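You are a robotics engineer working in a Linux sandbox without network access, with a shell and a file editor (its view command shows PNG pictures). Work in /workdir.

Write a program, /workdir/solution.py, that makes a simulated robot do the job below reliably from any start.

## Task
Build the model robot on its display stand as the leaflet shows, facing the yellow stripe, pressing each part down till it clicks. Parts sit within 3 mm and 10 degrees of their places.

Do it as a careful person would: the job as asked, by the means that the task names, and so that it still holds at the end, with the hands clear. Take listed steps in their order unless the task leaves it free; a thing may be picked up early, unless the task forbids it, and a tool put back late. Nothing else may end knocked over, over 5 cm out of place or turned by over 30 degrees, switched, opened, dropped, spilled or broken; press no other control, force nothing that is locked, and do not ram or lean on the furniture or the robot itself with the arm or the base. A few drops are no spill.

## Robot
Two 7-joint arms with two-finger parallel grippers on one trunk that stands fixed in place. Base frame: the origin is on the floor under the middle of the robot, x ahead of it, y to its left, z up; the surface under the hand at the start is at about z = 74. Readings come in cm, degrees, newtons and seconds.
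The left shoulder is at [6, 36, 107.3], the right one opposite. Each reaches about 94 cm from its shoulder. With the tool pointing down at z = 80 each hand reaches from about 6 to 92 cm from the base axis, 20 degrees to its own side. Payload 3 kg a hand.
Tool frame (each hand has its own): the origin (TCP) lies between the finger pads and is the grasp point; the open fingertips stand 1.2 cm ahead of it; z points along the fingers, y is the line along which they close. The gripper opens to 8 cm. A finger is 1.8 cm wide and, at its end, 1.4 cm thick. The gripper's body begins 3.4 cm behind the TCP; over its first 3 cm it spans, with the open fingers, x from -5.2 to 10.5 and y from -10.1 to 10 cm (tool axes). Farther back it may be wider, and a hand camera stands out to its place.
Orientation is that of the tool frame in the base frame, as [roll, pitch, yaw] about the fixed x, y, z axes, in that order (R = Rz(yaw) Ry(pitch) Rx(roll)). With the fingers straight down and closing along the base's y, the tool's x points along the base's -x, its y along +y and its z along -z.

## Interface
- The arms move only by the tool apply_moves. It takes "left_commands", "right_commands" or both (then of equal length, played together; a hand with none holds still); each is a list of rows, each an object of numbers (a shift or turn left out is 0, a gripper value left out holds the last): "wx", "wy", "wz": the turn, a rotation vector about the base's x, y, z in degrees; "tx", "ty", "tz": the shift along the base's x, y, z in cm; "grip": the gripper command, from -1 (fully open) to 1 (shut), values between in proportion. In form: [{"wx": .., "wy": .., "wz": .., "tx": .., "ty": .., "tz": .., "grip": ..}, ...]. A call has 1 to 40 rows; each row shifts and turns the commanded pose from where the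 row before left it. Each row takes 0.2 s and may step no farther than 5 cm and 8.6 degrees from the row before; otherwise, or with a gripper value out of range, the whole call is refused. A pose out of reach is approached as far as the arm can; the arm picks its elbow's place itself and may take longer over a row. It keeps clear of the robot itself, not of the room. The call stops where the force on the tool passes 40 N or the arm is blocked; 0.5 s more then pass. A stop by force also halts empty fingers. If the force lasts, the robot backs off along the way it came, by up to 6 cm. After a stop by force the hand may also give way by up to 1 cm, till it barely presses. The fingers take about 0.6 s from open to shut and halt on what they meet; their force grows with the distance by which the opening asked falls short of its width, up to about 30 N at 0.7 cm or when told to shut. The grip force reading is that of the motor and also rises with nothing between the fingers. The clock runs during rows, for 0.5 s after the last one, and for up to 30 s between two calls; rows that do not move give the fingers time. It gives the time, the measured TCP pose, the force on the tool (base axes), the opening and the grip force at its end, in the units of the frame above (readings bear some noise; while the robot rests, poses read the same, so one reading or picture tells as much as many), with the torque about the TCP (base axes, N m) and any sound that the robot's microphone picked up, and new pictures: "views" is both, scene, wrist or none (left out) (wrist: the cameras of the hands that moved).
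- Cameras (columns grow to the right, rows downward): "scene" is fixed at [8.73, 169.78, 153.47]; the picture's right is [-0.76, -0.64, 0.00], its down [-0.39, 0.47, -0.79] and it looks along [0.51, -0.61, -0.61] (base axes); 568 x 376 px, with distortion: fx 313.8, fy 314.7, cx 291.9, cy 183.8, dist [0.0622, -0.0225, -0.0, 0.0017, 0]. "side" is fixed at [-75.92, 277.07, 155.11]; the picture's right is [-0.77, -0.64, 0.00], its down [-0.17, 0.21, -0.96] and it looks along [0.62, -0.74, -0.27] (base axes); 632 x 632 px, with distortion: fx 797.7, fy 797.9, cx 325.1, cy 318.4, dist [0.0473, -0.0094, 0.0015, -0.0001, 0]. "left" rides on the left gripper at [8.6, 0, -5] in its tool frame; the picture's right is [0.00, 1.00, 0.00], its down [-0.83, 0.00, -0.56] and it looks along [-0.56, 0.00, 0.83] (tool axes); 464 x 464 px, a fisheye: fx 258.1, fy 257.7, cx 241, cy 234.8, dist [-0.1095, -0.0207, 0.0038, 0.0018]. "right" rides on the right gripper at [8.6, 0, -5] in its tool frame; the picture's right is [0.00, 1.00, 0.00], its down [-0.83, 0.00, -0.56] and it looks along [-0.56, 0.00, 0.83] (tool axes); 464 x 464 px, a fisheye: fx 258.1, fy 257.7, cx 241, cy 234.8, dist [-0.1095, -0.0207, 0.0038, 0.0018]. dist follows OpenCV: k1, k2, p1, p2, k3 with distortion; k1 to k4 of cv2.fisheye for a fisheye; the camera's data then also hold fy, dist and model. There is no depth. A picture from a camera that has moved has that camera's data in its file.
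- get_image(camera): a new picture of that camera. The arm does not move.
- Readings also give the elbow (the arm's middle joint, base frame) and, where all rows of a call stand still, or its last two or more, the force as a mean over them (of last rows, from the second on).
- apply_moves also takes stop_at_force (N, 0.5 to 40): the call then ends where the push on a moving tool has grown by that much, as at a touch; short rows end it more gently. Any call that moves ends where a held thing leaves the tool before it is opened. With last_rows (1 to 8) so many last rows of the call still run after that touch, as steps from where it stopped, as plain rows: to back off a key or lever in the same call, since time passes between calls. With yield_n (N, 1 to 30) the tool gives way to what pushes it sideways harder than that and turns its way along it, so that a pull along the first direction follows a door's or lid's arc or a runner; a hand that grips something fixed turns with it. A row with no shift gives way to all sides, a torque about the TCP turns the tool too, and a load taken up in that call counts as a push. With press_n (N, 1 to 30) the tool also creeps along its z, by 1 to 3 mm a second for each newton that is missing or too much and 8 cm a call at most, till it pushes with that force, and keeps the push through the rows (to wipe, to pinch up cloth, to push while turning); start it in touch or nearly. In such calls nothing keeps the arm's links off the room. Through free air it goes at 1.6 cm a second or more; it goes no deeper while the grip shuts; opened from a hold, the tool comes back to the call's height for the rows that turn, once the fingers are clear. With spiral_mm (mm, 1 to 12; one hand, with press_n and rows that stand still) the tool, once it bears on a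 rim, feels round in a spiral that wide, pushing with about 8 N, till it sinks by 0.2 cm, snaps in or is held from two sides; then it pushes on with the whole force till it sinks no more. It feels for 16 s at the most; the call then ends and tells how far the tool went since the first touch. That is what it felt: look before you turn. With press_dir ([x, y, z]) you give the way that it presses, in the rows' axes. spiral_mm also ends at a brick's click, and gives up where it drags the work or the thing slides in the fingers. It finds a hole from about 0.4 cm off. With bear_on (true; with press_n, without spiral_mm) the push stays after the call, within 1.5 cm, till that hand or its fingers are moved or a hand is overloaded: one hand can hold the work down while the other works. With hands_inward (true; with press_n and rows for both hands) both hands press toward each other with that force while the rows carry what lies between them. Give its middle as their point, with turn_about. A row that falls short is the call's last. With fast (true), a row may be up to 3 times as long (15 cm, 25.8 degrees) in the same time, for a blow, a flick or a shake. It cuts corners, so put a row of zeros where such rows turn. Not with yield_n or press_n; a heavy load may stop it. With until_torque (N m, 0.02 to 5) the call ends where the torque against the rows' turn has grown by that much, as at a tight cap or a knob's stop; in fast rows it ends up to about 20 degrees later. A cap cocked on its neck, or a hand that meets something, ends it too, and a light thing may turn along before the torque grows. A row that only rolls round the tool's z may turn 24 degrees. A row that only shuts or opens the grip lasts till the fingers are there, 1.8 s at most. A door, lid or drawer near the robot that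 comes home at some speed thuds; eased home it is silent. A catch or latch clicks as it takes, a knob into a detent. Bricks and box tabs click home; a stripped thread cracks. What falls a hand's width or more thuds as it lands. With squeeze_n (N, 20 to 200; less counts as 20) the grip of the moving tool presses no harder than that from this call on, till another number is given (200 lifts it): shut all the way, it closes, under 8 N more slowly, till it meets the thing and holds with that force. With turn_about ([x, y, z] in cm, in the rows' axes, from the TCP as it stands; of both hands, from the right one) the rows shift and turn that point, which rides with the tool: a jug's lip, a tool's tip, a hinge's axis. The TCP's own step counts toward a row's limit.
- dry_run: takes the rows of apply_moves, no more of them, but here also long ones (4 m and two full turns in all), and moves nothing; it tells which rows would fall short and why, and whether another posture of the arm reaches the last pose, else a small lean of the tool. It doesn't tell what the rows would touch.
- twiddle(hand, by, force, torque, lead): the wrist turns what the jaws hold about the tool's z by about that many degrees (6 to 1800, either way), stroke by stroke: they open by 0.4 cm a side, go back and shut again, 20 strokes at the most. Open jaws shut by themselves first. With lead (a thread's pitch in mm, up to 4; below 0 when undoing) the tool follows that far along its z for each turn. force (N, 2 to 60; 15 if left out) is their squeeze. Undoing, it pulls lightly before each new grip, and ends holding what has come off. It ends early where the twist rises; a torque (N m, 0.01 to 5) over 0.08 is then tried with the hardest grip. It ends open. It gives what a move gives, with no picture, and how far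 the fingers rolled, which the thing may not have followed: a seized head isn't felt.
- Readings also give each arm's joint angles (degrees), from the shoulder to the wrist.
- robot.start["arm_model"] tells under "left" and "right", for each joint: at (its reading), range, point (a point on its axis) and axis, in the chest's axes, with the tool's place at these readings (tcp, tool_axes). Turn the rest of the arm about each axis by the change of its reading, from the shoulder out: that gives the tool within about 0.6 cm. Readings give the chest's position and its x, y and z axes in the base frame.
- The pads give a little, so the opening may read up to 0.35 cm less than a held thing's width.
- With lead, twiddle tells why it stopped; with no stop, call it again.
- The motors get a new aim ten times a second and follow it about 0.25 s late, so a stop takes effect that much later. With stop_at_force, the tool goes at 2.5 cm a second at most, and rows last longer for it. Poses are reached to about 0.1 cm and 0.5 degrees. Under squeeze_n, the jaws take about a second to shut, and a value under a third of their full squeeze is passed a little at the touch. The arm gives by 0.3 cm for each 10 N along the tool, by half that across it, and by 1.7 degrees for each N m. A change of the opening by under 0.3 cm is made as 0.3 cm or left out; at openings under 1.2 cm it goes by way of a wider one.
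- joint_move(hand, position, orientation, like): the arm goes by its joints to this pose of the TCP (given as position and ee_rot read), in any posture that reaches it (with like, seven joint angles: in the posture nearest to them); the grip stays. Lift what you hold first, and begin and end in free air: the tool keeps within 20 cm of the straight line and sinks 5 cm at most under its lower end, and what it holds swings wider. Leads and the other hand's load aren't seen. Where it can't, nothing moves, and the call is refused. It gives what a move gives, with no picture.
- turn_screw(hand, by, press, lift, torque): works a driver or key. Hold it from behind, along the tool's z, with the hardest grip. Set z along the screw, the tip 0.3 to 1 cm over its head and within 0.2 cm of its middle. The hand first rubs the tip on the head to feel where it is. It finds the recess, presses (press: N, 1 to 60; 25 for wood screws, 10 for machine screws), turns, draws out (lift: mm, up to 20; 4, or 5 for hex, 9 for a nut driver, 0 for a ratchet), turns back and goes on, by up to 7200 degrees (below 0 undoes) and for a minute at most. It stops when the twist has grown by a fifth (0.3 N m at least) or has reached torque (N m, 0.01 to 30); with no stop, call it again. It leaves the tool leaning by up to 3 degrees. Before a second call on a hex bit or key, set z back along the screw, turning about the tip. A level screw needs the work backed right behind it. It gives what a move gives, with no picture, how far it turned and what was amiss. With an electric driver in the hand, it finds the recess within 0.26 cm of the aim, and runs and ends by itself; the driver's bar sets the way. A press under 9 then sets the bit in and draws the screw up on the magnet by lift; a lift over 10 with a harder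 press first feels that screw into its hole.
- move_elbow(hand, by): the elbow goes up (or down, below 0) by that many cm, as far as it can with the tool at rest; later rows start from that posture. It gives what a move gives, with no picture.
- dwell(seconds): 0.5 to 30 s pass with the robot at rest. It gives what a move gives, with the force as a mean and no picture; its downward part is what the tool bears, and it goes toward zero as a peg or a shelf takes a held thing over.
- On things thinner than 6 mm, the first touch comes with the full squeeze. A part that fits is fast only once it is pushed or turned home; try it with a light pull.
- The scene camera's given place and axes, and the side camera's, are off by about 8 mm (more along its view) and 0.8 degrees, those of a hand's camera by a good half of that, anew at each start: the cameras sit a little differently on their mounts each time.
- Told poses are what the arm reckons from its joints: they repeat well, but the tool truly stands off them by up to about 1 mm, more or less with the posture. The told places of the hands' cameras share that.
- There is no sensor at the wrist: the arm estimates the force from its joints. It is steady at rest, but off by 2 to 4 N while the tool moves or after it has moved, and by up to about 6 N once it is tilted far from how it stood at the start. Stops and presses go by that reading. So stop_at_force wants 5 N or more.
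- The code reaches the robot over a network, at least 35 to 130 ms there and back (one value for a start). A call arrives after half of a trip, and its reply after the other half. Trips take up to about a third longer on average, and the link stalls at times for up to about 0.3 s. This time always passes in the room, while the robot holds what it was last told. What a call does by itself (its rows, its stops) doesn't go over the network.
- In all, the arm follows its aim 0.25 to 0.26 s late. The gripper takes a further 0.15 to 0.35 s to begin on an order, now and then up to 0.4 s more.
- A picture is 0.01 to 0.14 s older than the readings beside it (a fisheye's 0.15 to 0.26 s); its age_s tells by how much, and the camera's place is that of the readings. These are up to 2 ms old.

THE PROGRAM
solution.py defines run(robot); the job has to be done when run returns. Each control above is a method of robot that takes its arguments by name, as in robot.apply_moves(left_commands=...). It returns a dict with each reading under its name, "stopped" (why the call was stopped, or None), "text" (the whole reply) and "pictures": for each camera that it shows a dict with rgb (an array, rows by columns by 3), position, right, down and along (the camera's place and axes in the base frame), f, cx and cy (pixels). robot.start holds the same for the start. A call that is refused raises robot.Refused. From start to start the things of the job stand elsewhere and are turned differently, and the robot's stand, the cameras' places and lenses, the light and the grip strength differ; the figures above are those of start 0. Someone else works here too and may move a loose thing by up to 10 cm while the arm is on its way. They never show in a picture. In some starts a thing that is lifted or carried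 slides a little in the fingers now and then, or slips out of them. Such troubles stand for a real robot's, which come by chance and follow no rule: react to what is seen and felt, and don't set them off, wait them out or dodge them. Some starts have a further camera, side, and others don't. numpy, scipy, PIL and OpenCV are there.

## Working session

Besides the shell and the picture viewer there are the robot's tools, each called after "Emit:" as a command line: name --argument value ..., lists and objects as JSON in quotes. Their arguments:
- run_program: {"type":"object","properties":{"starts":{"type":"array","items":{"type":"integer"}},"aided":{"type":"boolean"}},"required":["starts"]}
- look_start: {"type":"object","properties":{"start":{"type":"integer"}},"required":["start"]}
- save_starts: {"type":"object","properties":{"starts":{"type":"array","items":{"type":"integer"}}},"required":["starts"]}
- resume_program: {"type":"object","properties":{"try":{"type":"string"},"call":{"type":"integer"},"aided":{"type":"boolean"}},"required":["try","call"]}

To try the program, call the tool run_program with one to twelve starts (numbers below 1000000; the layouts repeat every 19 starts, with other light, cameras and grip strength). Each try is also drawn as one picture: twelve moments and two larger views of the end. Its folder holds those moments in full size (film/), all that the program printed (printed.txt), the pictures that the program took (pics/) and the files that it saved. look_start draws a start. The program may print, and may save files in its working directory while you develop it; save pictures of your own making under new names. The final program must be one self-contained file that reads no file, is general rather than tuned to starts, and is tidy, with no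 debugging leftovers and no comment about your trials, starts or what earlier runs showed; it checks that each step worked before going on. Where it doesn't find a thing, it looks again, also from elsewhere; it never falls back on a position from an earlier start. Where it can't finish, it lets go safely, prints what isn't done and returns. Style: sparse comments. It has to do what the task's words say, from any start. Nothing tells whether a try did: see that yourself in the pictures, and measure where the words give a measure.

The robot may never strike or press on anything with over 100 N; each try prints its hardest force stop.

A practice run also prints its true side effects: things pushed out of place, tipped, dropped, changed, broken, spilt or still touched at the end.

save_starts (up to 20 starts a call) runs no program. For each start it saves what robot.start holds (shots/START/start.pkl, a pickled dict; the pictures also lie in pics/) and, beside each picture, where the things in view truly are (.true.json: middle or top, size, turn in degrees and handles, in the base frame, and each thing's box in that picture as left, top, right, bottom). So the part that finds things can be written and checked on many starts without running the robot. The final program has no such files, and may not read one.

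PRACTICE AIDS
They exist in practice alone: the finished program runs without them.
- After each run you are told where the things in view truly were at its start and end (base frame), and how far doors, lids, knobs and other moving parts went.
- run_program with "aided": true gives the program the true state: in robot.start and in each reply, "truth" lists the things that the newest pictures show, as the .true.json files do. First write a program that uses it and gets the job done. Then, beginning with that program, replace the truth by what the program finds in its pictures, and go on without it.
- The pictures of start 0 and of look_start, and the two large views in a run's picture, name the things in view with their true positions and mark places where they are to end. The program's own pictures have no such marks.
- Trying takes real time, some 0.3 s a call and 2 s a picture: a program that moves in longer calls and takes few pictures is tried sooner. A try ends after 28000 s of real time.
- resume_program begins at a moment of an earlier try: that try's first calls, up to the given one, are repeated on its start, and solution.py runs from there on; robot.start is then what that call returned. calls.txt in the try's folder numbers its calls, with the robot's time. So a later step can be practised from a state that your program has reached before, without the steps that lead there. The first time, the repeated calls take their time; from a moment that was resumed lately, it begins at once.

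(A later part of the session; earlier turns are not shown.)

```bash
cd /workdir && cat src/c_vision.py
```

```text
from b_shapes import *


# ---------------------------------------------------------------- pictures

# Colour class, then mean and spread of log(R / G), log(B / G) and log(G), each relative to the mat.
PALETTE = np.array([
    (DARK, .26, -.22, -.85, .08, .09, .35), (DARK, .27, -.23, -.3, .05, .05, .25),
    (GREY, .25, -.23, -.3, .06, .06, .27), (GREY, .25, -.22, .25, .045, .05, .25),
    (WHITE, .32, -.35, .35, .045, .05, .27), (WHITE, .3, -.33, .85, .045, .05, .22),
    (ORANGE, .76, -.93, -.37, .07, .19, .3), (ORANGE, .74, -1, .33, .07, .19, .28),
    (RED, 1.15, -.24, -.9, .22, .11, .3), (RED, 1.15, -.31, -.3, .22, .09, .3),
    (GREEN, -.28, -.68, -.3, .18, .13, .3), (GREEN, -.32, -.72, .28, .13, .11, .27),
    (YELLOW, .45, -1.2, .25, .06, .2, .33), (YELLOW, .42, -1.17, .75, .05, .2, .22), (TEAL, -.6, -.23, -.05, .27, .07, .35),
    (WOOD, .53, -.58, -.26, .045, .06, .3), (WOOD, .48, -.52, .42, .055, .08, .28),
    (BLUE, 0, 0, -.25, .05, .05, .3), (BLUE, 0, 0, .05, .045, .045, .22), (BLUE, .04, -.06, .4, .05, .05, .25)])


def camera_pose(picture):
    u, _, v = np.linalg.svd(np.array([picture[k] for k in ('right', 'down', 'along')], float).T)
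    return frame(u @ v, picture['position'])


def bluish(rgb):
    r, g, b = np.moveaxis(rgb, -1, 0)
    return (b > 1.3 * r) & (b > 1.08 * g) & (g > 1.1 * r) & (b > 25)


class View:
    """A hand camera's picture. odds holds, for each pixel, the share of each colour class."""

    def __init__(self, picture, screens=()):
        self.pose = self.told = camera_pose(picture)
        self.focal, self.centre = np.array([picture['f'], picture['fy']]), np.array([picture['cx'], picture['cy']])
        self.bend = np.r_[np.array(picture['dist'], float)[::-1], 1]
        self.rgb = picture['rgb'].astype(np.float32)
        self.screens = list(screens)
        mat = self.rgb[bluish(self.rgb)]
        tone = np.log(cv2.GaussianBlur(self.rgb, (0, 0), .6) + 8)
        tone -= np.log((np.median(mat, 0) if len(mat) > 3000 else (55, 85, 120)) + np.float32(8))
        self.tone = np.stack([tone[..., 0] - tone[..., 1], tone[..., 2] - tone[..., 1], tone[..., 1]], -1)
        self.odds = np.zeros((BLUE + 1,) + self.rgb.shape[:2], np.float32)
        for colour, *numbers in PALETTE:
            mean, spread = np.float32(numbers).reshape(2, 3)
            self.odds[int(colour)] += (1 + (((self.tone - mean) / spread) ** 2).sum(-1) / 8) ** -5.5 / spread.prod()
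        self.odds /= self.odds.sum(0) + .02
        self.odds[[DARK, GREY]] += .3 * self.odds[[GREY, DARK]]

    @property
    def eye(self):
        return self.pose[:3, 3]

    def project(self, points, pose=None):
        pose = self.pose if pose is None else pose
        local = (points - pose[:3, 3]) @ pose[:3, :3]
        radial = norm(local[..., :2]) + 1e-9
        theta = np.arctan2(radial, local[..., 2])
        bent = theta * np.polyval(self.bend, np.minimum(theta ** 2, 2))
        return local[..., :2] * (bent / radial)[..., None] * self.focal + self.centre

    def inside(self, pixels):
        limit = np.array(self.rgb.shape[1::-1]) - 6
        return (norm(pixels - self.centre) < .9 * self.focal[0]) & ((pixels > 5) & (pixels < limit)).all(-1)

    def sample(self, image, pixels, mode=cv2.INTER_LINEAR):
        flat = pixels.reshape(-1, 2).astype(np.float32)
        padded = np.vstack([flat, np.zeros((512 - len(flat) % 512, 2), np.float32)]).reshape(-1, 512, 2)
        values = cv2.remap(image, padded, None, mode).reshape((-1,) + image.shape[2:])
        return values[:len(flat)].reshape(pixels.shape[:-1] + image.shape[2:])

    def share(self, colours, pixels):
        """The odds of each pixel's own colour class."""
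        height, width = self.rgb.shape[:2]
        stacked = np.clip(pixels, 0, (width - 1, height - 1)) + colours[..., None] * (0, height)
        return self.sample(self.odds.reshape(-1, width), stacked)

    def evidence(self, colours, pixels):
        return np.log((self.share(colours, pixels) + .03) / .2)

    def clear(self, points, bodies=()):
        """Which points are in the picture with no hand or given body, as (shape, pose), in front of them."""
        free = self.inside(self.project(points))
        for shape, T in [(s, self.pose @ local) for s, local in self.screens] + list(bodies):
            local = inv(T)
            eye = apply(local, self.eye)
            free[free] = shape.cast(eye, apply(local, points[free]) - eye)[0] > .995
        return free


# ---------------------------------------------------------------- the mat's grid

def grid_samples():
    along_x = lattice(np.arange(-11, 12, 2), np.arange(-42, 43, 2), [0.])
    along_y = lattice(np.arange(-10, 11, 2), np.arange(-43, 44, 2), [0.])
    along = np.vstack([np.tile(X, (len(along_x), 1)), np.tile(Y, (len(along_y), 1))])
    points = np.vstack([along_x, along_y])
    return np.vstack([points - .4 * along, points + .4 * along]), np.vstack([along, along])


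GRID, GRID_ALONG = grid_samples()


def grid_marks(view, mat, reach):
    """Points of the mat's lines, the pixels where the lines are seen near them, and the lines' normals."""
    points, along = apply(mat, GRID), GRID_ALONG @ mat[:3, :3].T
    across, pixels = np.cross(along, Z), view.project(points)
    tangent = (view.project(points + .01 * along) - pixels) * 100
    normal = unit(tangent[:, ::-1] * (1, -1))
    scale = (normal * (view.project(points + .01 * across) - pixels)).sum(1) * 100
    i = np.flatnonzero(view.inside(pixels) & (np.abs(scale) > 5) & (norm(tangent) > 4))
    steps, window, rank = np.arange(-reach - .3, reach + .301, .025), np.arange(25), np.arange(len(i))
    strip = (points[i, None, None] + across[i, None, None] * steps[:, None, None]
             + along[i, None, None] * np.array([[-.25], [0], [.25]]))
    colour = view.sample(view.rgb, view.project(strip)).mean(2)
    light = ndimage.gaussian_filter1d(colour[..., 1], 2, axis=1)
    ridge = light[:, 12:-12] - np.maximum(light[:, :-24], light[:, 24:])
    j = ridge.argmax(1)
    before, after, height = colour[rank, j], colour[rank, j + 24], ridge[rank, j]
    bump = light[rank[:, None], j[:, None] + window]
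    bump = bump - bump[:, :1] - (bump[:, -1:] - bump[:, :1]) * window / 24
    bump = np.maximum(bump - .35 * bump.max(1, keepdims=True), 0)
    offset = steps[j] + .025 * (bump * window).sum(1) / (bump.sum(1) + 1e-6)
    good = (bluish(before) & bluish(after) & (height > .12 * before[:, 1] + 2)
            & (np.abs(before - after)[:, 1] < .6 * height) & (j > 0) & (j < ridge.shape[1] - 1))
    i = i[good]
    return GRID[i], view.project(points[i] + across[i] * offset[good, None]), normal[i]


def misses(view, marks, T, pose=None):
    """Pixels by which the marked points of a body at T miss their lines."""
    return ((view.project(apply(T, marks[0]), pose) - marks[1]) * marks[2]).sum(1)


def pin(view, mat):
    """Corrects the camera's pose by the grid."""
    start, stiffness = view.pose, np.repeat([60, 1e5], 3)
    for reach in (.45, .25):
        marks = grid_marks(view, mat, reach)
        if len(marks[0]) > 30:
            view.pose = view.pose @ twist(solve(lambda x: misses(view, marks, mat, view.pose @ twist(x)), 6, .5,
                                                stiffness, pull=lambda x: untwist(inv(start) @ view.pose @ twist(x))))


# ---------------------------------------------------------------- fitting shapes

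GAMMA = 1.8  # blur acts on the light, not on the pixel values


def edge_marks(view, shape, T, reach, bodies=()):
    """Outline points of a shape, the pixels where edges of fitting colours lie near them, and weighted normals."""
    i, out, inner, outer = shape.outline(apply(inv(T), view.eye))
    points, out = apply(T, shape.points[i]), out @ T[:3, :3].T
    keep = (inner != outer) & view.clear(points + .12 * out, bodies) & view.clear(points - .12 * out, bodies)
    i, points, out, inner, outer = (a[keep] for a in (i, points, out, inner, outer))
    pixels = view.project(points)
    tangent = (view.project(points + .01 * shape.along[i] @ T[:3, :3].T) - pixels) * 100
    span, tangent = shape.length[i] * norm(tangent), unit(tangent)
    normal = tangent[:, ::-1] * (1, -1)
    normal *= np.sign((normal * (view.project(points + .01 * out) - pixels)).sum(1))[:, None]
    steps, rank = np.arange(-reach - 3, reach + 3.01, .5), np.arange(len(i))
    strip = pixels[:, None] + normal[:, None] * steps[:, None]
    colour = view.sample(view.rgb, strip[:, :, None] + tangent[:, None, None] * [[-1], [0], [1]], cv2.INTER_CUBIC).mean(2)
    light = (np.maximum(colour, 0) + 4) ** GAMMA
    slope = norm(ndimage.gaussian_filter1d(light, 1.2, axis=1, order=1) * light.mean(1, keepdims=True) ** (1 / GAMMA - 1))
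    own = view.share(inner[:, None], strip) - (outer >= 0)[:, None] * view.share(outer[:, None], strip)
    drop = np.clip(ndimage.correlate1d(own, np.r_[[.25] * 4, [0] * 5, [-.25] * 4], axis=1), 0, 1)
    peak = (slope >= np.roll(slope, 1, 1)) & (slope >= np.roll(slope, -1, 1))
    merit = peak * slope / (slope + 8) * (drop + .12)
    j = (merit * np.exp(-.4 * (steps / reach) ** 2))[:, 6:-6].argmax(1) + 6
    a, b, c = (slope[rank, j + k] for k in (-1, 0, 1))
    offset = steps[j] + .5 * np.clip(.5 * (a - c) / np.minimum(a - 2 * b + c, -1e-6), -1, 1)
    weight = merit[rank, j] * span / 3
    return shape.points[i], pixels + normal * offset[:, None], normal * np.sqrt(weight)[:, None], span / 3


def fit(views, shape, T, reaches=(7, 5, 3, 2, 1.5), bodies=(), slack=(1, 1, 1, 20, 20, 20), axes=np.eye(4), anchor=None):
    """Fits a shape's pose to pictures. slack is how far (cm, degrees) it may be off its anchor, in the given axes."""
    anchor = T if anchor is None else anchor
    pivot = placed(axes, apply(anchor, shape.middle))
    stiffness, back = (np.array(slack) * np.repeat([1, np.pi / 180], 3)) ** -2., inv(pivot)
    for reach in reaches:
        marks = [edge_marks(view, shape, T, reach, bodies) for view in views]

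        def moved(x):
            return pivot @ twist(x) @ back @ T

        def residual(x):
            pose = moved(x)
            return np.concatenate([misses(view, m, pose) for view, m in zip(views, marks)])

        T = moved(solve(residual, 6, reach / 5, stiffness, 2, lambda x: untwist(back @ moved(x) @ inv(anchor) @ pivot)))
    return T


class Likeness(namedtuple('Likeness', 'quality size')):
    @property
    def score(self):
        return (self.quality - .2) * self.size


def likeness(views, shape, T, bodies=()):
    """How well a shape's colours and edges agree with the pictures. Small solids count for more than their area."""
    count = len(shape.solids)
    colour, area = np.zeros(count), np.full(count, 1e-6)
    edges = length = 1e-6
    for view in views:
        eye = apply(inv(T), view.eye)
        ticks = np.linspace(-1.05, 1.05, 48) * shape.radius
        spots = apply(placed(swing(Z, eye - shape.middle), shape.middle), lattice(ticks, ticks, [0.]))
        depth, which, _ = shape.cast(eye, spots - eye)
        hit = np.isfinite(depth)
        points = apply(T, eye + (spots - eye)[hit] * depth[hit, None])
        free = view.clear(points, bodies)
        which, cell = which[hit][free], (ticks[1] - ticks[0]) ** 2 / len(views)
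        colour += np.bincount(which, view.evidence(shape.colours[which], view.project(points[free])), count) * cell
        area += np.bincount(which, minlength=count) * cell
        marks = edge_marks(view, shape, T, 1.5, bodies)
        weight = norm(marks[2]) ** 2
        edges += (weight * np.exp(-misses(view, marks, T) ** 2 / (weight + 1e-9))).sum()
        length += marks[3].sum()
    size = np.sqrt(area).sum()
    return Likeness((colour / np.sqrt(area)).sum() / size / 3 + edges / length, size)


# ---------------------------------------------------------------- finding things on the desk

CELL, LEVEL, BARE = .3, .4, BLUE + 1


class Sweep:
    """Evidence for each colour at each place and height over a stretch of the desk, from several pictures."""

    def __init__(self, views, low, high, ground, bodies=(), cell=CELL):
        self.cell = cell
        xs, ys = (np.arange(a - 10, b + 10, cell) for a, b in zip(low, high))
        self.places = lattice(xs, ys, [0.])
        self.places[:, 2] = ground(self.places)
        self.stride = len(ys)
        self.volume = np.zeros((BARE + 1, 20, len(self.places)), np.float32)
        count = np.full(self.volume.shape[1:], .05, np.float32)
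        for view in views:
            i = np.flatnonzero(angle(view.eye - self.places, Z) < 58)
            i = i[view.clear(self.places[i] + Z, bodies)]
            weight = np.float32(unit(view.eye - self.places[i])[:, 2] ** 4)
            points = self.places[i] + np.arange(20)[:, None, None] * LEVEL * Z
            pixels = view.project(points)
            for colour in range(WOOD):
                self.volume[colour][:, i] += weight * view.sample(view.odds[colour], pixels)
            count[:, i] += weight
            bare = view.sample(view.odds[WOOD] + view.odds[BLUE], pixels[0])
            self.volume[BARE, 0, i] = np.maximum(self.volume[BARE, 0, i], bare)
        self.volume[:WOOD] = np.log((self.volume[:WOOD] / count + .04) / .2) - .6 * self.volume[BARE, 0]
        self.volume[BARE] -= 1
        self.within = ((self.places[:, :2] >= low) & (self.places[:, :2] <= high)).all(1)

    def cover(self, things, height):
        """Rules out the places that these boxes take up at a height over the ground."""
        for T, half in zip(*things):
            i = np.flatnonzero(self.within & (norm(self.places - T[:3, 3]) < norm(half) + 1))
            self.within[i[(np.abs(apply(inv(T), self.places[i] + height * Z)) < half).all(1)]] = False

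    def guesses(self, name, count):
        """The likeliest distinct poses of a part at rest, spread over its ways to rest."""
        shape, found = SHAPES[name], []
        flat, size = self.volume.ravel(), len(self.places)
        signs = self.volume[np.unique(shape.colours), 2:14].max((0, 1)).reshape(-1, self.stride) > .5
        cells = np.flatnonzero(self.within & ndimage.maximum_filter(signs, int(shape.radius / 2 / self.cell) * 2 + 1).ravel())
        for way, (rest, points, colours, weights) in enumerate(templates(name) if len(cells) else ()):
            for yaw in np.arange(0, 360, 15):
                spot = np.rint(apply(turn(Z, yaw), points) / (self.cell, self.cell, LEVEL)).astype(int)
                index = (colours * 20 + np.minimum(spot[:, 2], 19)) * size + spot[:, 0] * self.stride + spot[:, 1]
                rough = flat[index[::4] + cells[:, None]] @ weights[::4]
                best = cells[np.argsort(-rough)[:400]]
                scores = flat[index + best[:, None]] @ weights
                for _ in range(3):
                    k = scores.argmax()
                    found.append([scores[k], way, shift(self.places[best[k]]) @ turn(Z, yaw) @ rest])
                    scores[norm(self.places[best] - self.places[best[k]]) < 2.5] = -np.inf
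        chosen = []
        while len(chosen) < count and (found := [f for f in found if f[0] > 0]):
            _, way, T = max(found, key=lambda f: f[0])
            chosen.append(T)
            middle = apply(T, shape.middle)
            for f in found:
                near = norm(apply(f[2], shape.middle) - middle) < 1.5
                f[0] *= 0 if near and alike(name, T, f[2], 1.5, 40) else (.93 if near else 1) * (.93 if f[1] == way else 1)
        return chosen


def alike(name, A, B, distance, degrees):
    """Whether two poses of a part are near the same, its symmetry aside."""
    turned = np.degrees(norm(untwist(inv(A) @ B @ symmetries(name))[:, 3:])).min()
    return turned < degrees and apart(A, B, SHAPES[name].middle)[0] < distance


@lru_cache(None)
def templates(name):
    """For each way a part can rest: its top's points with their colours, and a ring of bare desk round it."""
    found = []
    for rest in rests(name, -5 if name == 'beacon' else 4):
        shape = SHAPES[name]
        step = shape.radius / 11
        ticks = np.arange(-14, 15) * step
        above = lattice(ticks, ticks, [20.])
        depth, which, _ = shape.cast(apply(inv(rest), above), np.tile(-rest[2, :3], (len(above), 1)))
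        top = np.isfinite(depth)
        ring = np.abs(ndimage.distance_transform_edt(~top.reshape(29, 29)).ravel() - 2) < .5
        above[:, 2] = np.where(top, 20 - depth, 0)
        keep = top | ring
        colours = np.where(top, shape.colours[which], BARE)[keep]
        found.append((rest, above[keep], colours, np.float32(step / np.sqrt(np.bincount(colours)[colours]))))
    return found


def settled(views, shape, T, bodies=()):
    """The nearest views that show a shape, and its pose fitted to them from a rough guess."""
    middle = apply(T, shape.middle)
    seeing = [view for view in views if view.clear(middle[None], bodies)[0] and angle(view.eye - middle, Z) < 60]
    seeing = sorted(seeing, key=lambda view: norm(view.eye - middle))[:3]
    if seeing:
        coarse = 200 / norm(seeing[0].eye - middle)
        T = fit(seeing, shape, T, (coarse * .8, coarse * .6, coarse * .4, 3, 2, 1.5), bodies, (1, 1, .3, 12, 12, 20))
    return seeing, T


# ---------------------------------------------------------------- calibration

MAT_TOP, MAT_THICKNESS = 74.8, .8


def spot_stand(views, low, high, shape=SHAPES['stand']):
    """The pose of the stand, with what is built on it, or None."""
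    best, least = None, .45
    for T in Sweep(views, low, high, lambda points: MAT_TOP, cell=.6).guesses('stand', 3):
        seeing, T = settled(views, shape, T)
        quality = likeness(seeing, shape, T).quality
        if quality > least:
            best, least = T, quality
    return best


def calibrate_by_stand(views, stands):
    """The camera's place on its mount and the stand's pose, from the stand as each view sees it."""
    corners = SHAPES['stand'].corners
    seen = [view.project(apply(T, corners)) for view, T in zip(views, stands)]
    start = placed(turn(Z, heading(stands[0])), [*np.mean(stands, 0)[:2, 3], MAT_TOP + 1.4])

    def residual(x):
        points = apply(start @ twist(np.r_[x[6:9], 0, 0, x[9]]), corners)
        return np.concatenate([(view.project(points, view.told @ twist(x[:6])) - pixels).ravel()
                               for view, pixels in zip(views, seen)])

    x = solve(residual, 10, 4, np.array([5, 5, 2, 1e5, 1e5, 1e5, 0, 0, 100, 0]), 8)
    return twist(x[:6]), start @ twist(np.r_[x[6:9], 0, 0, x[9]])


def desk_map(views, places, colours):
    """The mean odds of some colours at places on the desk."""
    total = count = 1e-6
    for view in views:
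        weight = view.clear(places) * unit(view.eye - places)[:, 2] ** 4
        total = total + weight * view.sample(view.odds[list(colours)].sum(0), view.project(places))
        count = count + weight
    return total / count * (count > .02)


def find_mat(views, stand):
    xs, ys = np.arange(-32, 28, .2), np.arange(-64, 64, .2)
    places = lattice(xs, ys, [-1.4]) + stand[:3, 3]
    blue = ndimage.binary_opening((desk_map(views, places, [BLUE]) > .5).reshape(len(xs), -1), iterations=2)
    labels, count = ndimage.label(ndimage.binary_closing(blue, iterations=3))
    points = places[labels.ravel() == np.bincount(labels.ravel(), minlength=2)[1:].argmax() + 1]
    if len(points) < 10000:
        raise Trouble('the mat is not in view')
    centre, size, degrees = cv2.minAreaRect(np.float32(points[:, :2]))
    return placed(turn(Z, (degrees + 45) % 90 - 45), [*centre, stand[2, 3] - 1.4])


def calibrate_by_grid(views, fix, mat):
    """Refines the camera's place on its mount, and the mat's pose as this arm tells it."""
    for reach, stiffness in ((.7, 300), (.5, 30), (.3, 1), (.3, 1)):
        for view in views:
            view.pose = view.told @ fix
        marks = [grid_marks(view, mat, reach) for view in views]

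        def residual(x):
            return np.concatenate([misses(view, m, mat @ twist(x[6:]), view.pose @ twist(x[:6]))
                                   for view, m in zip(views, marks)])

        x = solve(residual, 12, 1 + 3 * reach, np.array([1, 1, 1, 1e3, 1e3, 1e3, 0, 0, 10, 1e5, 1e5, 0]) * stiffness)
        fix, mat = fix @ twist(x[:6]), mat @ twist(x[6:])
    return fix, mat
```

```bash
cd /workdir && cat src/e_desk.py dev_log.py mk.py build.py tr.sh dv.py sv.py x1.py x_tail.py; ls runs
```

```text
from d_arm import *


# ---------------------------------------------------------------- the work place

# In the mat's frame: the mat, the desk, and margins round them where other things stand.
ROOM = [(-12, 12, -44, 44, -.8, 0), (-15, 60, -90, 90, -10, -.8), (26, 60, -90, 90, 0, 12), (-15, 60, 56, 90, 0, 12),
        (-15, 60, -90, -56, 0, 12), (-15, 60, 62, 90, 0, 50), (-15, 60, -90, -62, 0, 50)]
LEAFLET_LEAN = 36


@lru_cache(None)
def model(built):
    """The stand with the parts built so far."""
    return Shape(SOLIDS['stand'] + [solid._replace(corners=solid.corners + SEATS[name])
                                    for name in built for solid in SOLIDS[name]])


def blobs(views, mat, xs, ys, z, colours):
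    """The patches of some colours on the desk, each as its places in the mat's frame."""
    places = lattice(xs, ys, [z])
    found = (desk_map(views, apply(mat, places), colours) > .55).reshape(len(xs), -1)
    labels, count = ndimage.label(ndimage.binary_opening(found))
    return [places[labels.ravel() == k + 1] for k in range(count)]


def find_leaflet(views, mat):
    sheets = blobs(views, mat, np.arange(12, 20, .2), np.arange(-56, 56, .2), -.8, [WHITE, GREY])
    sheet = max(sheets, key=lambda places: np.ptp(places[:, 1]), default=None)
    if sheet is None or np.ptp(sheet[:, 1]) < 40:
        foot, right, left = 14, -56, 56
    else:
        foot = np.median([sheet[sheet[:, 1] == y, 0].min() for y in np.unique(sheet[:, 1])]) - .3
        right, left = sheet[:, 1].min() - 2, sheet[:, 1].max() + 2
    return boxes([(0, 6, right, left, 0, 34)], mat @ shift([foot, 0, -.8]) @ turn(Y, LEAFLET_LEAN))


def find_posts(views, mat):
    found = []
    for places in blobs(views, mat, np.arange(-11, 11, .2), np.arange(-43, 43, .2), .2, [WOOD]):
        middle = np.median(places, 0)
        wooden = desk_map(views, apply(mat, middle + np.arange(12)[:, None] * .4 * Z), [WOOD])
        if len(places) > 12:
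            found.append(np.repeat(middle * (1, 1, 0), 2) + (-1, 1, -1, 1, 0, .7 + .4 * np.r_[wooden > .8 * wooden[0], False].argmin()))
    return boxes(np.reshape(found, (-1, 6)), mat)


class Desk:
    """What is known of the mat, the stand, the loose parts and what else is in the way."""

    def __init__(self, views, mat, stand):
        self.mat, self.stand = mat, stand
        self.parts, self.built = {}, ()
        self.fixtures = joined(boxes(ROOM, mat), find_leaflet(views, mat), find_posts(views, mat))

    def seat(self, name):
        return self.stand @ shift(SEATS[name])

    def ground(self, points, ramp=2.5):
        beyond = (np.abs(apply(inv(self.mat), points)[:, :2]) - (12, 44)).max(1)
        x, y = np.abs(apply(inv(self.stand), points)[:, :2]).T
        on_stand = (x < 6.8) & (y < 5.8) & (x + y < 10.2)
        return MAT_TOP + 1.4 * on_stand - MAT_THICKNESS * np.clip((beyond + .3) / ramp, 0, 1)

    def bodies(self, near, but=None):
        """The things that may hide what is at a point."""
        return [(model(self.built), self.stand)] + [(SHAPES[name], T) for name, T in self.parts.items()
                                                    if name != but and norm(T[:3, 3] - near) < 13]

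    def things(self, but=None):
        return joined(boxes(model(self.built).bounds, self.stand),
                      *(boxes(SHAPES[name].bounds, T) for name, T in self.parts.items() if name != but))

    def obstacles(self, but=None):
        return joined(self.fixtures, self.things(but))

    def overlaps(self, name, T, others):
        core = SHAPES[name].bounds + np.tile((.3, -.3), 3)
        return gaps(boxes(core[(np.diff(core)[:, ::2] > 0).all(1)], T[None]), others, .1)[0] < 0

    def weigh(self, name, T, like):
        """A likeness, lowered where the part would sink in, float or stand in an odd way."""
        corners = apply(T, SHAPES[name].corners)
        lowest = (corners[:, 2] - self.ground(corners, .3)).min()
        doubt = .4 * max(-.2 - lowest, 0) + .15 * np.clip(lowest - .25, 0, 1) + .03 * (T[2, 2] < .8)
        doubt += .15 * (self.ground(corners) > MAT_TOP).all()
        return like._replace(quality=like.quality - doubt)

    def search(self, views, names, low, high, cell=CELL, count=6, on_stand=False, lowest=.45):
        """Finds loose parts, the clearest first; what is found is ruled out for the others."""
        for name in names:
            self.parts.pop(name, None)
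        hiding = [(model(self.built), self.stand)]
        sweep, found = Sweep(views, low, high, self.ground, hiding, cell), []
        if not on_stand:
            sweep.cover(boxes([(-7, 7, -6, 6, -3, 3)], self.stand), 0)
        for least in (.75, .62, lowest):
            taken = self.things()
            sweep.cover(taken, 1.1)
            for name in set(names) - set(self.parts):
                for T in sweep.guesses(name, count):
                    seeing, T = settled(views, SHAPES[name], T, hiding)
                    if seeing:
                        found.append((self.weigh(name, T, likeness(seeing, SHAPES[name], T, hiding)), name, T))
            assigned = set(self.parts)
            for like, name, T in sorted(found, key=lambda f: -f[0].score):
                if name not in assigned and like.quality > lowest and not self.overlaps(name, T, taken):
                    assigned.add(name)
                    taken = joined(taken, boxes(SHAPES[name].bounds, T))
                    if like.quality > least:
                        self.parts[name] = T
            if set(names) <= set(self.parts):
                break
            count *= 2
import pickle,time,traceback
NAME={'green trimmed leg':'green leg','red trimmed leg':'red leg','green trimmed arm':'green arm','red trimmed arm':'red arm','green shoulder guard':'green guard','red shoulder guard':'red guard','robot waist':'waist','robot chest':'chest','robot backpack':'backpack','robot head':'head','yellow beacon':'beacon','robot shield':'shield','robot mallet':'mallet','display stand':'stand'}
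np.set_printoptions(precision=2,suppress=True,linewidth=200)
class Dev: log=open('trace.txt','w'); calls=0; looks=[]; truth={}; rig=None; builder=None; states={}; likes=[]
def note(*a): print(f'[{Dev.calls}]',*a,file=Dev.log,flush=True)
def six(D): x=untwist(D); return np.r_[x[:3],np.degrees(x[3:])]
def wrap(cls,name,after=None,before=None):
    f=getattr(cls,name) if not isinstance(cls,dict) else cls[name]
    def g(*a,**k):
        b=before(*a,**k) if before else None
        r=f(*a,**k)
        if after: after(r,b,*a,**k)
        return r
    if isinstance(cls,dict): cls[name]=g
    else: setattr(cls,name,g)
def _call(r,b,rig,control,**k):
    Dev.rig=rig; s=rig.state
    for t in s.get('truth') or (): Dev.truth[NAME.get(t['name'],t['name'])]=t
    if s['stopped']: note('   STOP',s['stopped'][:110])
    for line in s['text'].splitlines():
        if line.startswith('heard'): note('   ',line)
wrap(Rig,'call',_call)
def _look(view,b,rig,hand):
    d=Dev.builder and getattr(Dev.builder,'desk',None)
    view.number=len(Dev.looks)
    ok,png=cv2.imencode('.png',rig.state['pictures'][hand]['rgb'])
    Dev.looks.append(dict(call=Dev.calls,hand=hand,png=png,pic={k:v for k,v in rig.state['pictures'][hand].items() if k!='rgb'},pose=view.pose,tools={h:rig.tool(h) for h in HANDS},told={h:rig.told(h) for h in HANDS},
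        widths={h:rig.width(h) for h in HANDS},load={h:rig.load[h] and tuple(rig.load[h]) for h in HANDS},truth=rig.state.get('truth'),
        stand=d and d.stand,built=d and d.built,parts=d and dict(d.parts),mat=rig.mat,raw=rig.base[hand]@view.told@rig.fix[hand]))
wrap(Rig,'look',_look)
def _press(z,b,rig,hand,n,*a,**k):
    d=Dev.builder.desk; name=rig.load[hand].name; rel=inv(d.seat(name))@rig.part(hand)
    note('   press',n,*k,'at',rel[:3,3],'F0',b[2],'F',rig.state.get(hand+'_force'))
wrap(Rig,'press',_press,lambda rig,hand,*a,**k:rig.state[hand+'_force'])
wrap(globals(),'likeness',lambda r,b,*a,**k:Dev.likes.append(round(float(r.quality),2)))
def _ins0(B,hand,views): Dev.likes=[]; return B.rig.load[hand].pose
def _ins(r,b,B,hand,views):
    L=B.rig.load[hand]; D=L.pose@inv(b); c=b[:3,3]
    note('   inspect',hand,[v.number for v in views],'socket',apply(D,c)-c,'rot',six(D)[3:].round(1),Dev.likes)
    for v in views: Dev.looks[v.number]['held']=(L.name,B.rig.part(hand))
wrap(Builder,'inspect',_ins,_ins0)
def _fs0(B,*a): Dev.likes=[]; return B.desk.stand
def _fs(r,b,B,view,hand):
    note('   stand',six(inv(b)@B.desk.stand)[[0,1,5]],Dev.likes,'pin',apply(view.pose@inv(Dev.looks[view.number]['raw']),B.rig.tool(hand)[:3,3])-B.rig.tool(hand)[:3,3]); Dev.looks[view.number]['stand']=B.desk.stand
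wrap(Builder,'follow_stand',_fs,_fs0)
def _search(r,b,d,views,names,low,high,*a,**k):
    off={n:round(float(norm(apply(d.parts[n],SHAPES[n].middle)-Dev.truth[n]['centre'])),1) for n in names if n in d.parts and n in Dev.truth}
    note('  search',[v.number for v in views],names[0] if len(names)==1 else len(names),'missing',[n for n in names if n not in d.parts],'best',max(Dev.likes,default=0),'off',{n:o for n,o in off.items() if o>.3 or len(names)==1},f'{time.process_time()-b:.0f}s')
def _s0(*a,**k): Dev.likes=[]; return time.process_time()
wrap(Desk,'search',_search,_s0)
wrap(Planner,'from_hand',lambda p,b,P,hand:note('  plan',hand,p.step,round(float(p.cost),1),p.step and f'tilt {angle(p.tool[:3,2],-Z):.0f}',f'{time.process_time()-b:.0f}s'),_s0)
wrap(Builder,'seize',lambda r,b,B,hand,name,T,grasp,width:note('  seized',hand,'close','xyz'[np.abs(grasp[:3,1]).argmax()],grasp[:3,3],grasp[:3,2].round(1),'w',round(float(width),2),B.rig.width(hand),'like',b),lambda *a:Dev.likes[-1:])
def _snap(B,*a):
    r=B.rig
    Dev.states[Dev.calls]=pickle.dumps(dict(desk={**vars(B.desk),'fixtures':tuple(B.desk.fixtures)},builder={k:v for k,v in vars(B).items() if k not in('rig','desk')},chain={h:vars(r.chain[h]) for h in HANDS},
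        load={h:r.load[h] and tuple(r.load[h]) for h in HANDS},rig={k:v for k,v in vars(r).items() if k not in('robot','state','chain','load')},state={k:v for k,v in r.state.items() if k not in('pictures','truth')}))
for m in('fetch','seat','hand_over','lay'): wrap(Builder,m,None,_snap)
def resumed(robot,blob):
    S=pickle.loads(blob); new=lambda c,d:(o:=c.__new__(c),vars(o).update(d))[0]
    rig=new(Rig,S['rig']); rig.robot=robot; rig.state={**S['state'],**robot.start}; rig.chain={h:new(Chain,S['chain'][h]) for h in HANDS}; rig.load={h:L and Load(*L) for h,L in S['load'].items()}
    B=new(Builder,S['builder']); B.rig=rig; B.desk=new(Desk,S['desk']); B.desk.fixtures=Boxes(*B.desk.fixtures); return B
class Counted:
    def __init__(s,robot): s.robot=robot
    def __getattr__(s,k):
        f=getattr(s.robot,k)
        if k in('start','Refused'): return f
        def g(*a,**kw): Dev.calls+=1; return f(*a,**kw)
        return g
def _add(B,name): Dev.builder=B; note(name.upper(),'t',round(B.rig.state['t']),'cpu',round(time.process_time()))
wrap(Builder,'add',None,_add)
wrap(Builder,'sort_out',None,lambda B,*a:setattr(Dev,'builder',B))
for m in('survey','find_stand','lay','hand_over'): wrap(Builder,m,None,lambda *a,m=m:note(' ',m))
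wrap(Rig,'find_way',lambda r,b,rig,hand,goal,o:r is None and note('   no way',hand,goal[:3,3],f'{time.process_time()-b:.0f}s'),lambda *a:time.process_time())
_init=Trouble.__init__
def _trouble(self,*a):
    _init(self,*a)
    if not isinstance(self,NoWay): note(' TROUBLE',*a,Dev.likes[-8:])
Trouble.__init__=_trouble
_run=run
def run(robot):
    Dev.t0=time.time()
    try:
        if 'RESUME' in globals():
            Dev.calls=RESUME[0]; B=Dev.builder=resumed(Counted(robot),RESUME[1])
            for name in [n for n in SEATS if n not in B.desk.built][:RESUME[2]]: B.add(name)
            if 'experiment' in globals(): experiment(B)
        else: _run(Counted(robot))
    except Exception as e: print('FAILED',repr(e)); note(traceback.format_exc()[-900:])
    B=Dev.builder
    print('built',B and len(B.desk.built),'calls',Dev.calls,'pictures',len(Dev.looks),'cpu',round(time.process_time()),'min',round((time.time()-Dev.t0)/60))
    pickle.dump(dict(looks=Dev.looks,states=Dev.states,fixtures=B and tuple(B.desk.fixtures)),open('log.pkl','wb'))
# mk.py            : dev build;   mk.py RUN CALL [parts] : dev build that resumes (prints the call to resume at)
import sys,glob,pickle,os
files=sorted(glob.glob('src/[a-z]_*.py'))+['dev_log.py']
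if len(sys.argv)>1:
    S=pickle.load(open(glob.glob(f'runs/{sys.argv[1]}*')[0]+'/log.pkl','rb'))['states']; call=max(c for c in S if c<=int(sys.argv[2]))
    open('/tmp/resume.py','w').write(f'RESUME=({call},{S[call]!r},{sys.argv[3] if len(sys.argv)>3 else 13})\n'); files.append('/tmp/resume.py'); print('resume at',call)
files+=sys.argv[4:]
os.system('python3 build.py '+' '.join(files))
import re,sys,glob
files=sys.argv[1:] or sorted(glob.glob('src/[a-z]_*.py'))
out='\n\n'.join(re.sub(r'^from [a-z]_\w+ import \*\n+','',open(f).read(),flags=re.M) for f in files)
open('solution.py','w').write(out); print(len(out.splitlines()),'lines')
#!/bin/bash
# tr.sh RUN [from-regex] : compact trace (quiet lines dropped)
f=$(ls -d runs/$1* | head -1)/trace.txt
sed -n "/${2:-.}/,\$p" $f | grep -v '^  File\|^    [a-z~^{}]\|^     \|Traceback\|^<run' | python3 -c "
import sys,re
for l in sys.stdin:
    l=re.sub(r'\s+',' ',l).replace('[ ','[').replace(' ]',']'); l=re.sub(r'(?<![0-9])0\.','.',l); l=l.replace('stopped in row','row').replace('; the commanded pose is now the measured one','')
    if '$3'=='' :
        m=re.search(r'inspect .* socket \[(.*?)\] rot \[(.*?)\] \[(.*?)\]',l)
        f=lambda s:[float(x+'0') if x.strip('-')=='.' else float(x) for x in s.replace(',',' ').split()]
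        if m and max(map(abs,f(m[1])))<.12 and max(map(abs,f(m[2])))<2.5 and len(f(m[3]))==1: continue
        m=re.search(r'stand \[(.*?)\] \[(.*?)\] pin \[(.*?)\]',l)
        if m and max(map(abs,f(m[1])[:2]))<.1 and min(f(m[2]))>.7 and max(map(abs,f(m[3])))<.15: continue
        if re.search(r'heard: snap \$|hand_over|it sank',l): continue
    print(l[:150])
"
import sys,pickle,time,glob; sys.path.insert(0,'src')
from importlib import import_module
globals().update({k:v for k,v in vars(import_module(sorted(glob.glob("src/[a-z]_*.py"))[-1][4:-3])).items() if not k.startswith("__")})
from meas import sheet
np.set_printoptions(precision=2,suppress=True,linewidth=170)
NAME={'green trimmed leg':'green leg','red trimmed leg':'red leg','green trimmed arm':'green arm','red trimmed arm':'red arm','green shoulder guard':'green guard','red shoulder guard':'red guard','robot waist':'waist','robot chest':'chest','robot backpack':'backpack','robot head':'head','yellow beacon':'beacon','robot shield':'shield','robot mallet':'mallet','display stand':'stand'}
RUNS=['011_start19','011_start21','010_start22','011_start23','011_start24','011_start25','011_start26','011_start27']
PAINT=np.uint8([(20,20,20),(128,128,128),(255,255,255),(255,140,0),(220,0,0),(0,180,0),(255,255,0),(0,220,220),(140,90,50),(40,70,160)])
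def draw(v,items,size=10,px=400,gain=1.2,centre=None,lines=True):
    c=apply(items[0][1],items[0][0].middle) if centre is None else np.array(centre); o=v.eye; d=unit(c-o)
    u=np.cross(d,Z)
    if norm(u)<.3: u=-v.pose[:3,0]; u=u-d*(u@d)
    u=unit(u); w=np.cross(u,d)
    a,b=np.meshgrid((np.arange(px)+.5)/px-.5,.5-(np.arange(px)+.5)/px)
    im=v.sample(v.rgb,v.project(c+size*(a[...,None]*u+b[...,None]*w)),cv2.INTER_CUBIC)
    im=np.ascontiguousarray(np.clip(255*(np.maximum(im,0)/255)**(1/gain),0,255).astype(np.uint8))
    for sh,T in items if lines else ():
        i=sh.outline(apply(inv(T),o))[0]
        for k in i:
            P=apply(T,sh.points[k]+np.outer([-.25,.25],sh.along[k])*sh.length[k])
            Q=o+(P-o)*((c-o)@d/np.maximum((P-o)@d,.1))[:,None]-c
            q=np.c_[(Q@u/size+.5)*px,(.5-Q@w/size)*px]
            cv2.line(im,tuple(map(int,np.round(q[0]*16-8))),tuple(map(int,np.round(q[1]*16-8))),(255,0,255),1,cv2.LINE_AA,4)
    return im
def mkview(l):
    mount=inv(l['told'])@camera_pose(l['pic'])
    return View(l['pic'],screens(inv(mount),l['width']))
def loadcal(run,tags=None):
    L,mat=pickle.load(open(f'runs/{run}/cal3.pkl','rb'))
    if tags: L=[l for l in L if NAME.get(l['tag'],l['tag']) in tags]
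    for l in L:
        l['v']=mkview(l); l['v'].pose=l['T']; l['tr']={NAME.get(t['name'],t['name']):t for t in l['truth']}
    return L,mat
def looks(run): return pickle.load(open(glob.glob(f'runs/{run}*')[0]+'/log.pkl','rb'))['looks']
def lview(l):
    h=l['hand']; back=inv(l['pose'])@l['tools'][h]
    v=View({**l['pic'],'rgb':cv2.imdecode(l['png'],1)},screens(back,l['widths'][h])+screens(inv(l['pose'])@l['tools'][OTHER[h]],l['widths'][OTHER[h]])); v.pose=l['pose']; return v
def scene(l):
    items=[]
    if l.get('held'): items.append((SHAPES[l['held'][0]],l['held'][1]))
    else: items+=[(SHAPES[L[0]],l['tools'][h]@L[1]) for h,L in l['load'].items() if L]
    if l['stand'] is not None:
        items.append((model(l['built']),l['stand'])); items+=[(SHAPES[n],T) for n,T in l['parts'].items()]
    return items
class Fake:
    Refused=ValueError; start={}
    def dry_run(s,**k): return {'text':''}
def state(run,call):
    S=pickle.load(open(glob.glob(f'runs/{run}*')[0]+'/log.pkl','rb'))['states']; call=max(c for c in S if c<=call)
    S=pickle.loads(S[call]); new=lambda c,d:(o:=c.__new__(c),vars(o).update(d))[0]
    rig=new(Rig,S['rig']); rig.robot=Fake(); rig.state=S['state']; rig.chain={h:new(Chain,S['chain'][h]) for h in HANDS}; rig.load={h:L and Load(*L) for h,L in S['load'].items()}
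    B=new(Builder,S['builder']); B.rig=rig; B.desk=new(Desk,S['desk']); B.desk.fixtures=Boxes(*B.desk.fixtures); return B
def why(rig,hand,goal,obstacles,n=12):
    start,chain=rig.tool(hand),rig.chain[hand]; obstacles=joined(obstacles,rig.standing(OTHER[hand]))
    print('from',start[:3,3],start[:3,2],start[:3,0],'to',goal[:3,3],goal[:3,2],goal[:3,0],'q',rig.joints(hand),chain.inverse(goal[None]),'rolls',rig.rolls(hand,start,goal))
    ways=detours(start[:3,3],goal[:3,3],SIDE[hand],4 if rig.load[hand] else 12)
    for extra,vias in list(itertools.product(rig.rolls(hand,start,goal),ways))[::5][:n]:
        poses=np.concatenate([start[None],route(start,goal,vias,extra)]); q,room=chain.inverse(poses)
        body=rig.body(hand,poses,q); gap=gaps(body,obstacles,2.); k=gap.argmin()
        each=[gaps(Boxes(body.pose[k:k+1,j:j+1],body.half[k:k+1,j:j+1]),obstacles,2.)[0] for j in range(body.pose.shape[1])]
        print(extra,np.round(vias[1:2],1),'room',room.min().round(),room.argmin(),q[room.argmin()].round(),'gap',gap.min().round(1),k,len(gap),'box',np.argmin(each))
# sv.py RUN size px n n n  : overlay pictures (size 0 = whole picture)
from dv import *
L=looks(sys.argv[1]); size=float(sys.argv[2]); px=int(sys.argv[3]); ims=[]
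for a in sys.argv[4:]:
    n=int(a.rstrip('r').split(':')[0]); l=L[n]; v=lview(l); items=scene(l)
    if size==0: ims.append(cv2.resize(v.rgb.astype(np.uint8),(px,px),interpolation=cv2.INTER_CUBIC)); continue
    c=None
    if ':' in a:
        k=a.rstrip('r').split(':')[1].replace('_',' ')
        c=l['tools'][l['hand']][:3,3] if k=='tcp' else apply(l['stand'],np.array([0,0,float(k[1:])])) if k[0]=='z' else apply(l['parts'][k],SHAPES[k].middle)
    c=apply(items[0][1],items[0][0].middle) if c is None else c
    items=[(s,T) for s,T in items if norm(apply(T,s.middle)-c)<size+s.radius]
    ims.append(draw(v,items,size,px,centre=c,lines=not a.endswith('r')))
sheet(ims,max(1,min(len(ims),1400//px)))
def tell(B,hand):
    B.rig.look(hand); print('    z',{n:(Dev.truth[n]['centre'][2],Dev.truth[n].get('tilt')) for n in ('stand',)+B.desk.built if n in Dev.truth})
def poke(B,hand,spot,forces,until='pop'):
    rig,desk=B.rig,B.desk; B.park(OTHER[hand]); rig.grip(hand,0)
    tools=shift(apply(desk.stand,np.array(spot,float))+1.5*Z)@turn(Z,np.arange(0,360,15))@DOWN
    g=gaps(boxes(PALM,tools),desk.obstacles(),1.); q,room=rig.chain[hand].inverse(tools)
    tool=tools[np.argmax(g+np.minimum(room,25)/50-np.abs(q-rig.joints(hand)).sum(1)/500)]
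    B.move(hand,raised(tool,4)); rig.line(hand,tool,.5,stop_at_force=10); rig.settle(hand,tool); print('poke',spot,'gap',g.max())
    for n in forces:
        rig.heard=''; rig.send(hand,[{}]*8,press_n=float(n),press_dir=[0,0,-1.])
        print('  ',n,(rig.tool(hand)[:3,3]-tool[:3,3]+.3*Z).round(2),rig.state[hand+'_force'],rig.heard)
        if until in rig.heard or rig.tool(hand)[2,3]<tool[2,3]-.8: break
    rig.heard=''; rig.line(hand,raised(tool,4),.5); print('  off',rig.heard); tell(B,hand)
def experiment(B):
    ramp=(5,8,11,14,17,20,23,26,30)
    for hand,spot in (('right',(5.5,0,13.2)),('right',(5.6,-4.7,9)),('left',(-5.5,0,13.2)),('left',(-5.6,-4.7,9))):
        poke(B,hand,spot,ramp)
        poke(B,hand,(0,0,16.02),(8,18,25,30),'none')

np.set_printoptions(precision=2,suppress=True,linewidth=200)
def run(robot):
    h='left'; rig=Rig.__new__(Rig); rig.robot=robot; rig.state=robot.start; rig.heard=''
    rig.offset={h:np.array([[0.999990034212855, 0.004100882282405019, -0.001764720793648289, 0.09233405960156915], [-0.004100632128292134, 0.9999915818096627, 0.00014534771316971994, 0.19371235443626084], [0.001765301991754071, -0.0001381097938816223, 0.9999984323160528, -0.14420002607728577], [0.0, 0.0, 0.0, 1.0]])}
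    seat=np.array([[-0.004053151636872652, 0.9999917842207942, 5.875984678166113e-05, 67.00738207932118], [-0.9999917790783615, -0.004053158489218239, 0.00011696988206293684, 0.00965152237228619], [0.00011720708403602028, -5.828526705261699e-05, 0.9999999914326624, 84.71194767682432], [0.0, 0.0, 0.0, 1.0]]); pose=np.array([[-0.9678836729748769, 0.003986343795618241, 0.25136687262212015, -0.7861145278744601], [0.003314674987540936, 0.9999897156370462, -0.003095407874667225, 0.1957488736388484], [-0.2513766268339535, -0.002162795257703907, -0.9678869323419252, 3.322415115460487], [0.0, 0.0, 0.0, 1.0]])
    rig.load={h:Load('chest',pose,3.5)}

    def rel(): return (inv(seat)@rig.part(h))[:3,3]
    def goal(p): return seat@shift(p)@inv(pose)
    rig.settle(h,goal([0,0,1.]),pose[:3,3])
    def step(p): return dict(zip(('tx','ty','tz'),map(float,seat[:3,:3]@p)))
    def probe(p,n=6):
        t0=rig.state['t']; r=rel()
        rig.send(h,[step([0,0,.98-r[2]])]+[{}]*int(r[2]<.5)*2+[step([p[0]-r[0],p[1]-r[1],0]),{}]); a=rel()
        rig.press(h,n); r=rel(); print('aim',np.array(p),'before',a,'touch',r,rig.state[h+'_mean force'],round(rig.state['t']-t0,1),rig.heard); return r
    G=lattice(*[np.arange(-30,31)*.01]*2); P=np.exp(-(G**2).sum(1)/2/.08**2).reshape(61,61)
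    for k in range(30):
        p=G[ndimage.gaussian_filter(P,3.5).argmax()]; r=probe(p)
        if r[2]<.5: break
        P*=1-.95*(np.abs(G-r[:2]).max(1)<.045).reshape(61,61)
    else: return
    c=r[:2]; print('IN; map')
    for d in ([0,0],[.05,0],[.1,0],[-.05,0],[-.1,0],[0,.05],[0,.1],[0,-.05],[0,-.1]): probe(c+d)
    print('strokes')
    for d in ([.2,0],[0,.2],[-.2,0]):
        r=probe(c+d)
        if r[2]>.5:
            t0=rig.state['t']; rig.send(h,[step([-d[0]/5,-d[1]/5,0])]*8+[{}],press_n=4,press_dir=[0,0,-1]); print(' slid to',rel(),rig.state[h+'_force'],round(rig.state['t']-t0,1))
    print('spirals')
    for d in ([.15,.1],[-.2,.1],[0,-.25]):
        r=probe(c+d)
        if r[2]>.5:
            t0=rig.state['t']; rig.send(h,[{}]*3,press_n=8,press_dir=[0,0,-1],spiral_mm=4); print(' spiral to',rel(),rig.state[h+'_force'],round(rig.state['t']-t0,1),rig.state['stopped'],rig.heard)
            if rig.heard: break
002_start1
003_start0
004_start9
005_start9
006_start9
007_start9
008_start9
009_start9
010_start22
011_start19
011_start20
011_start21
011_start23
011_start24
011_start25
011_start26
011_start27
012_start19
013_start19
014_start19
015_start19
015_start20
015_start22
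015_start26
016_start26
```

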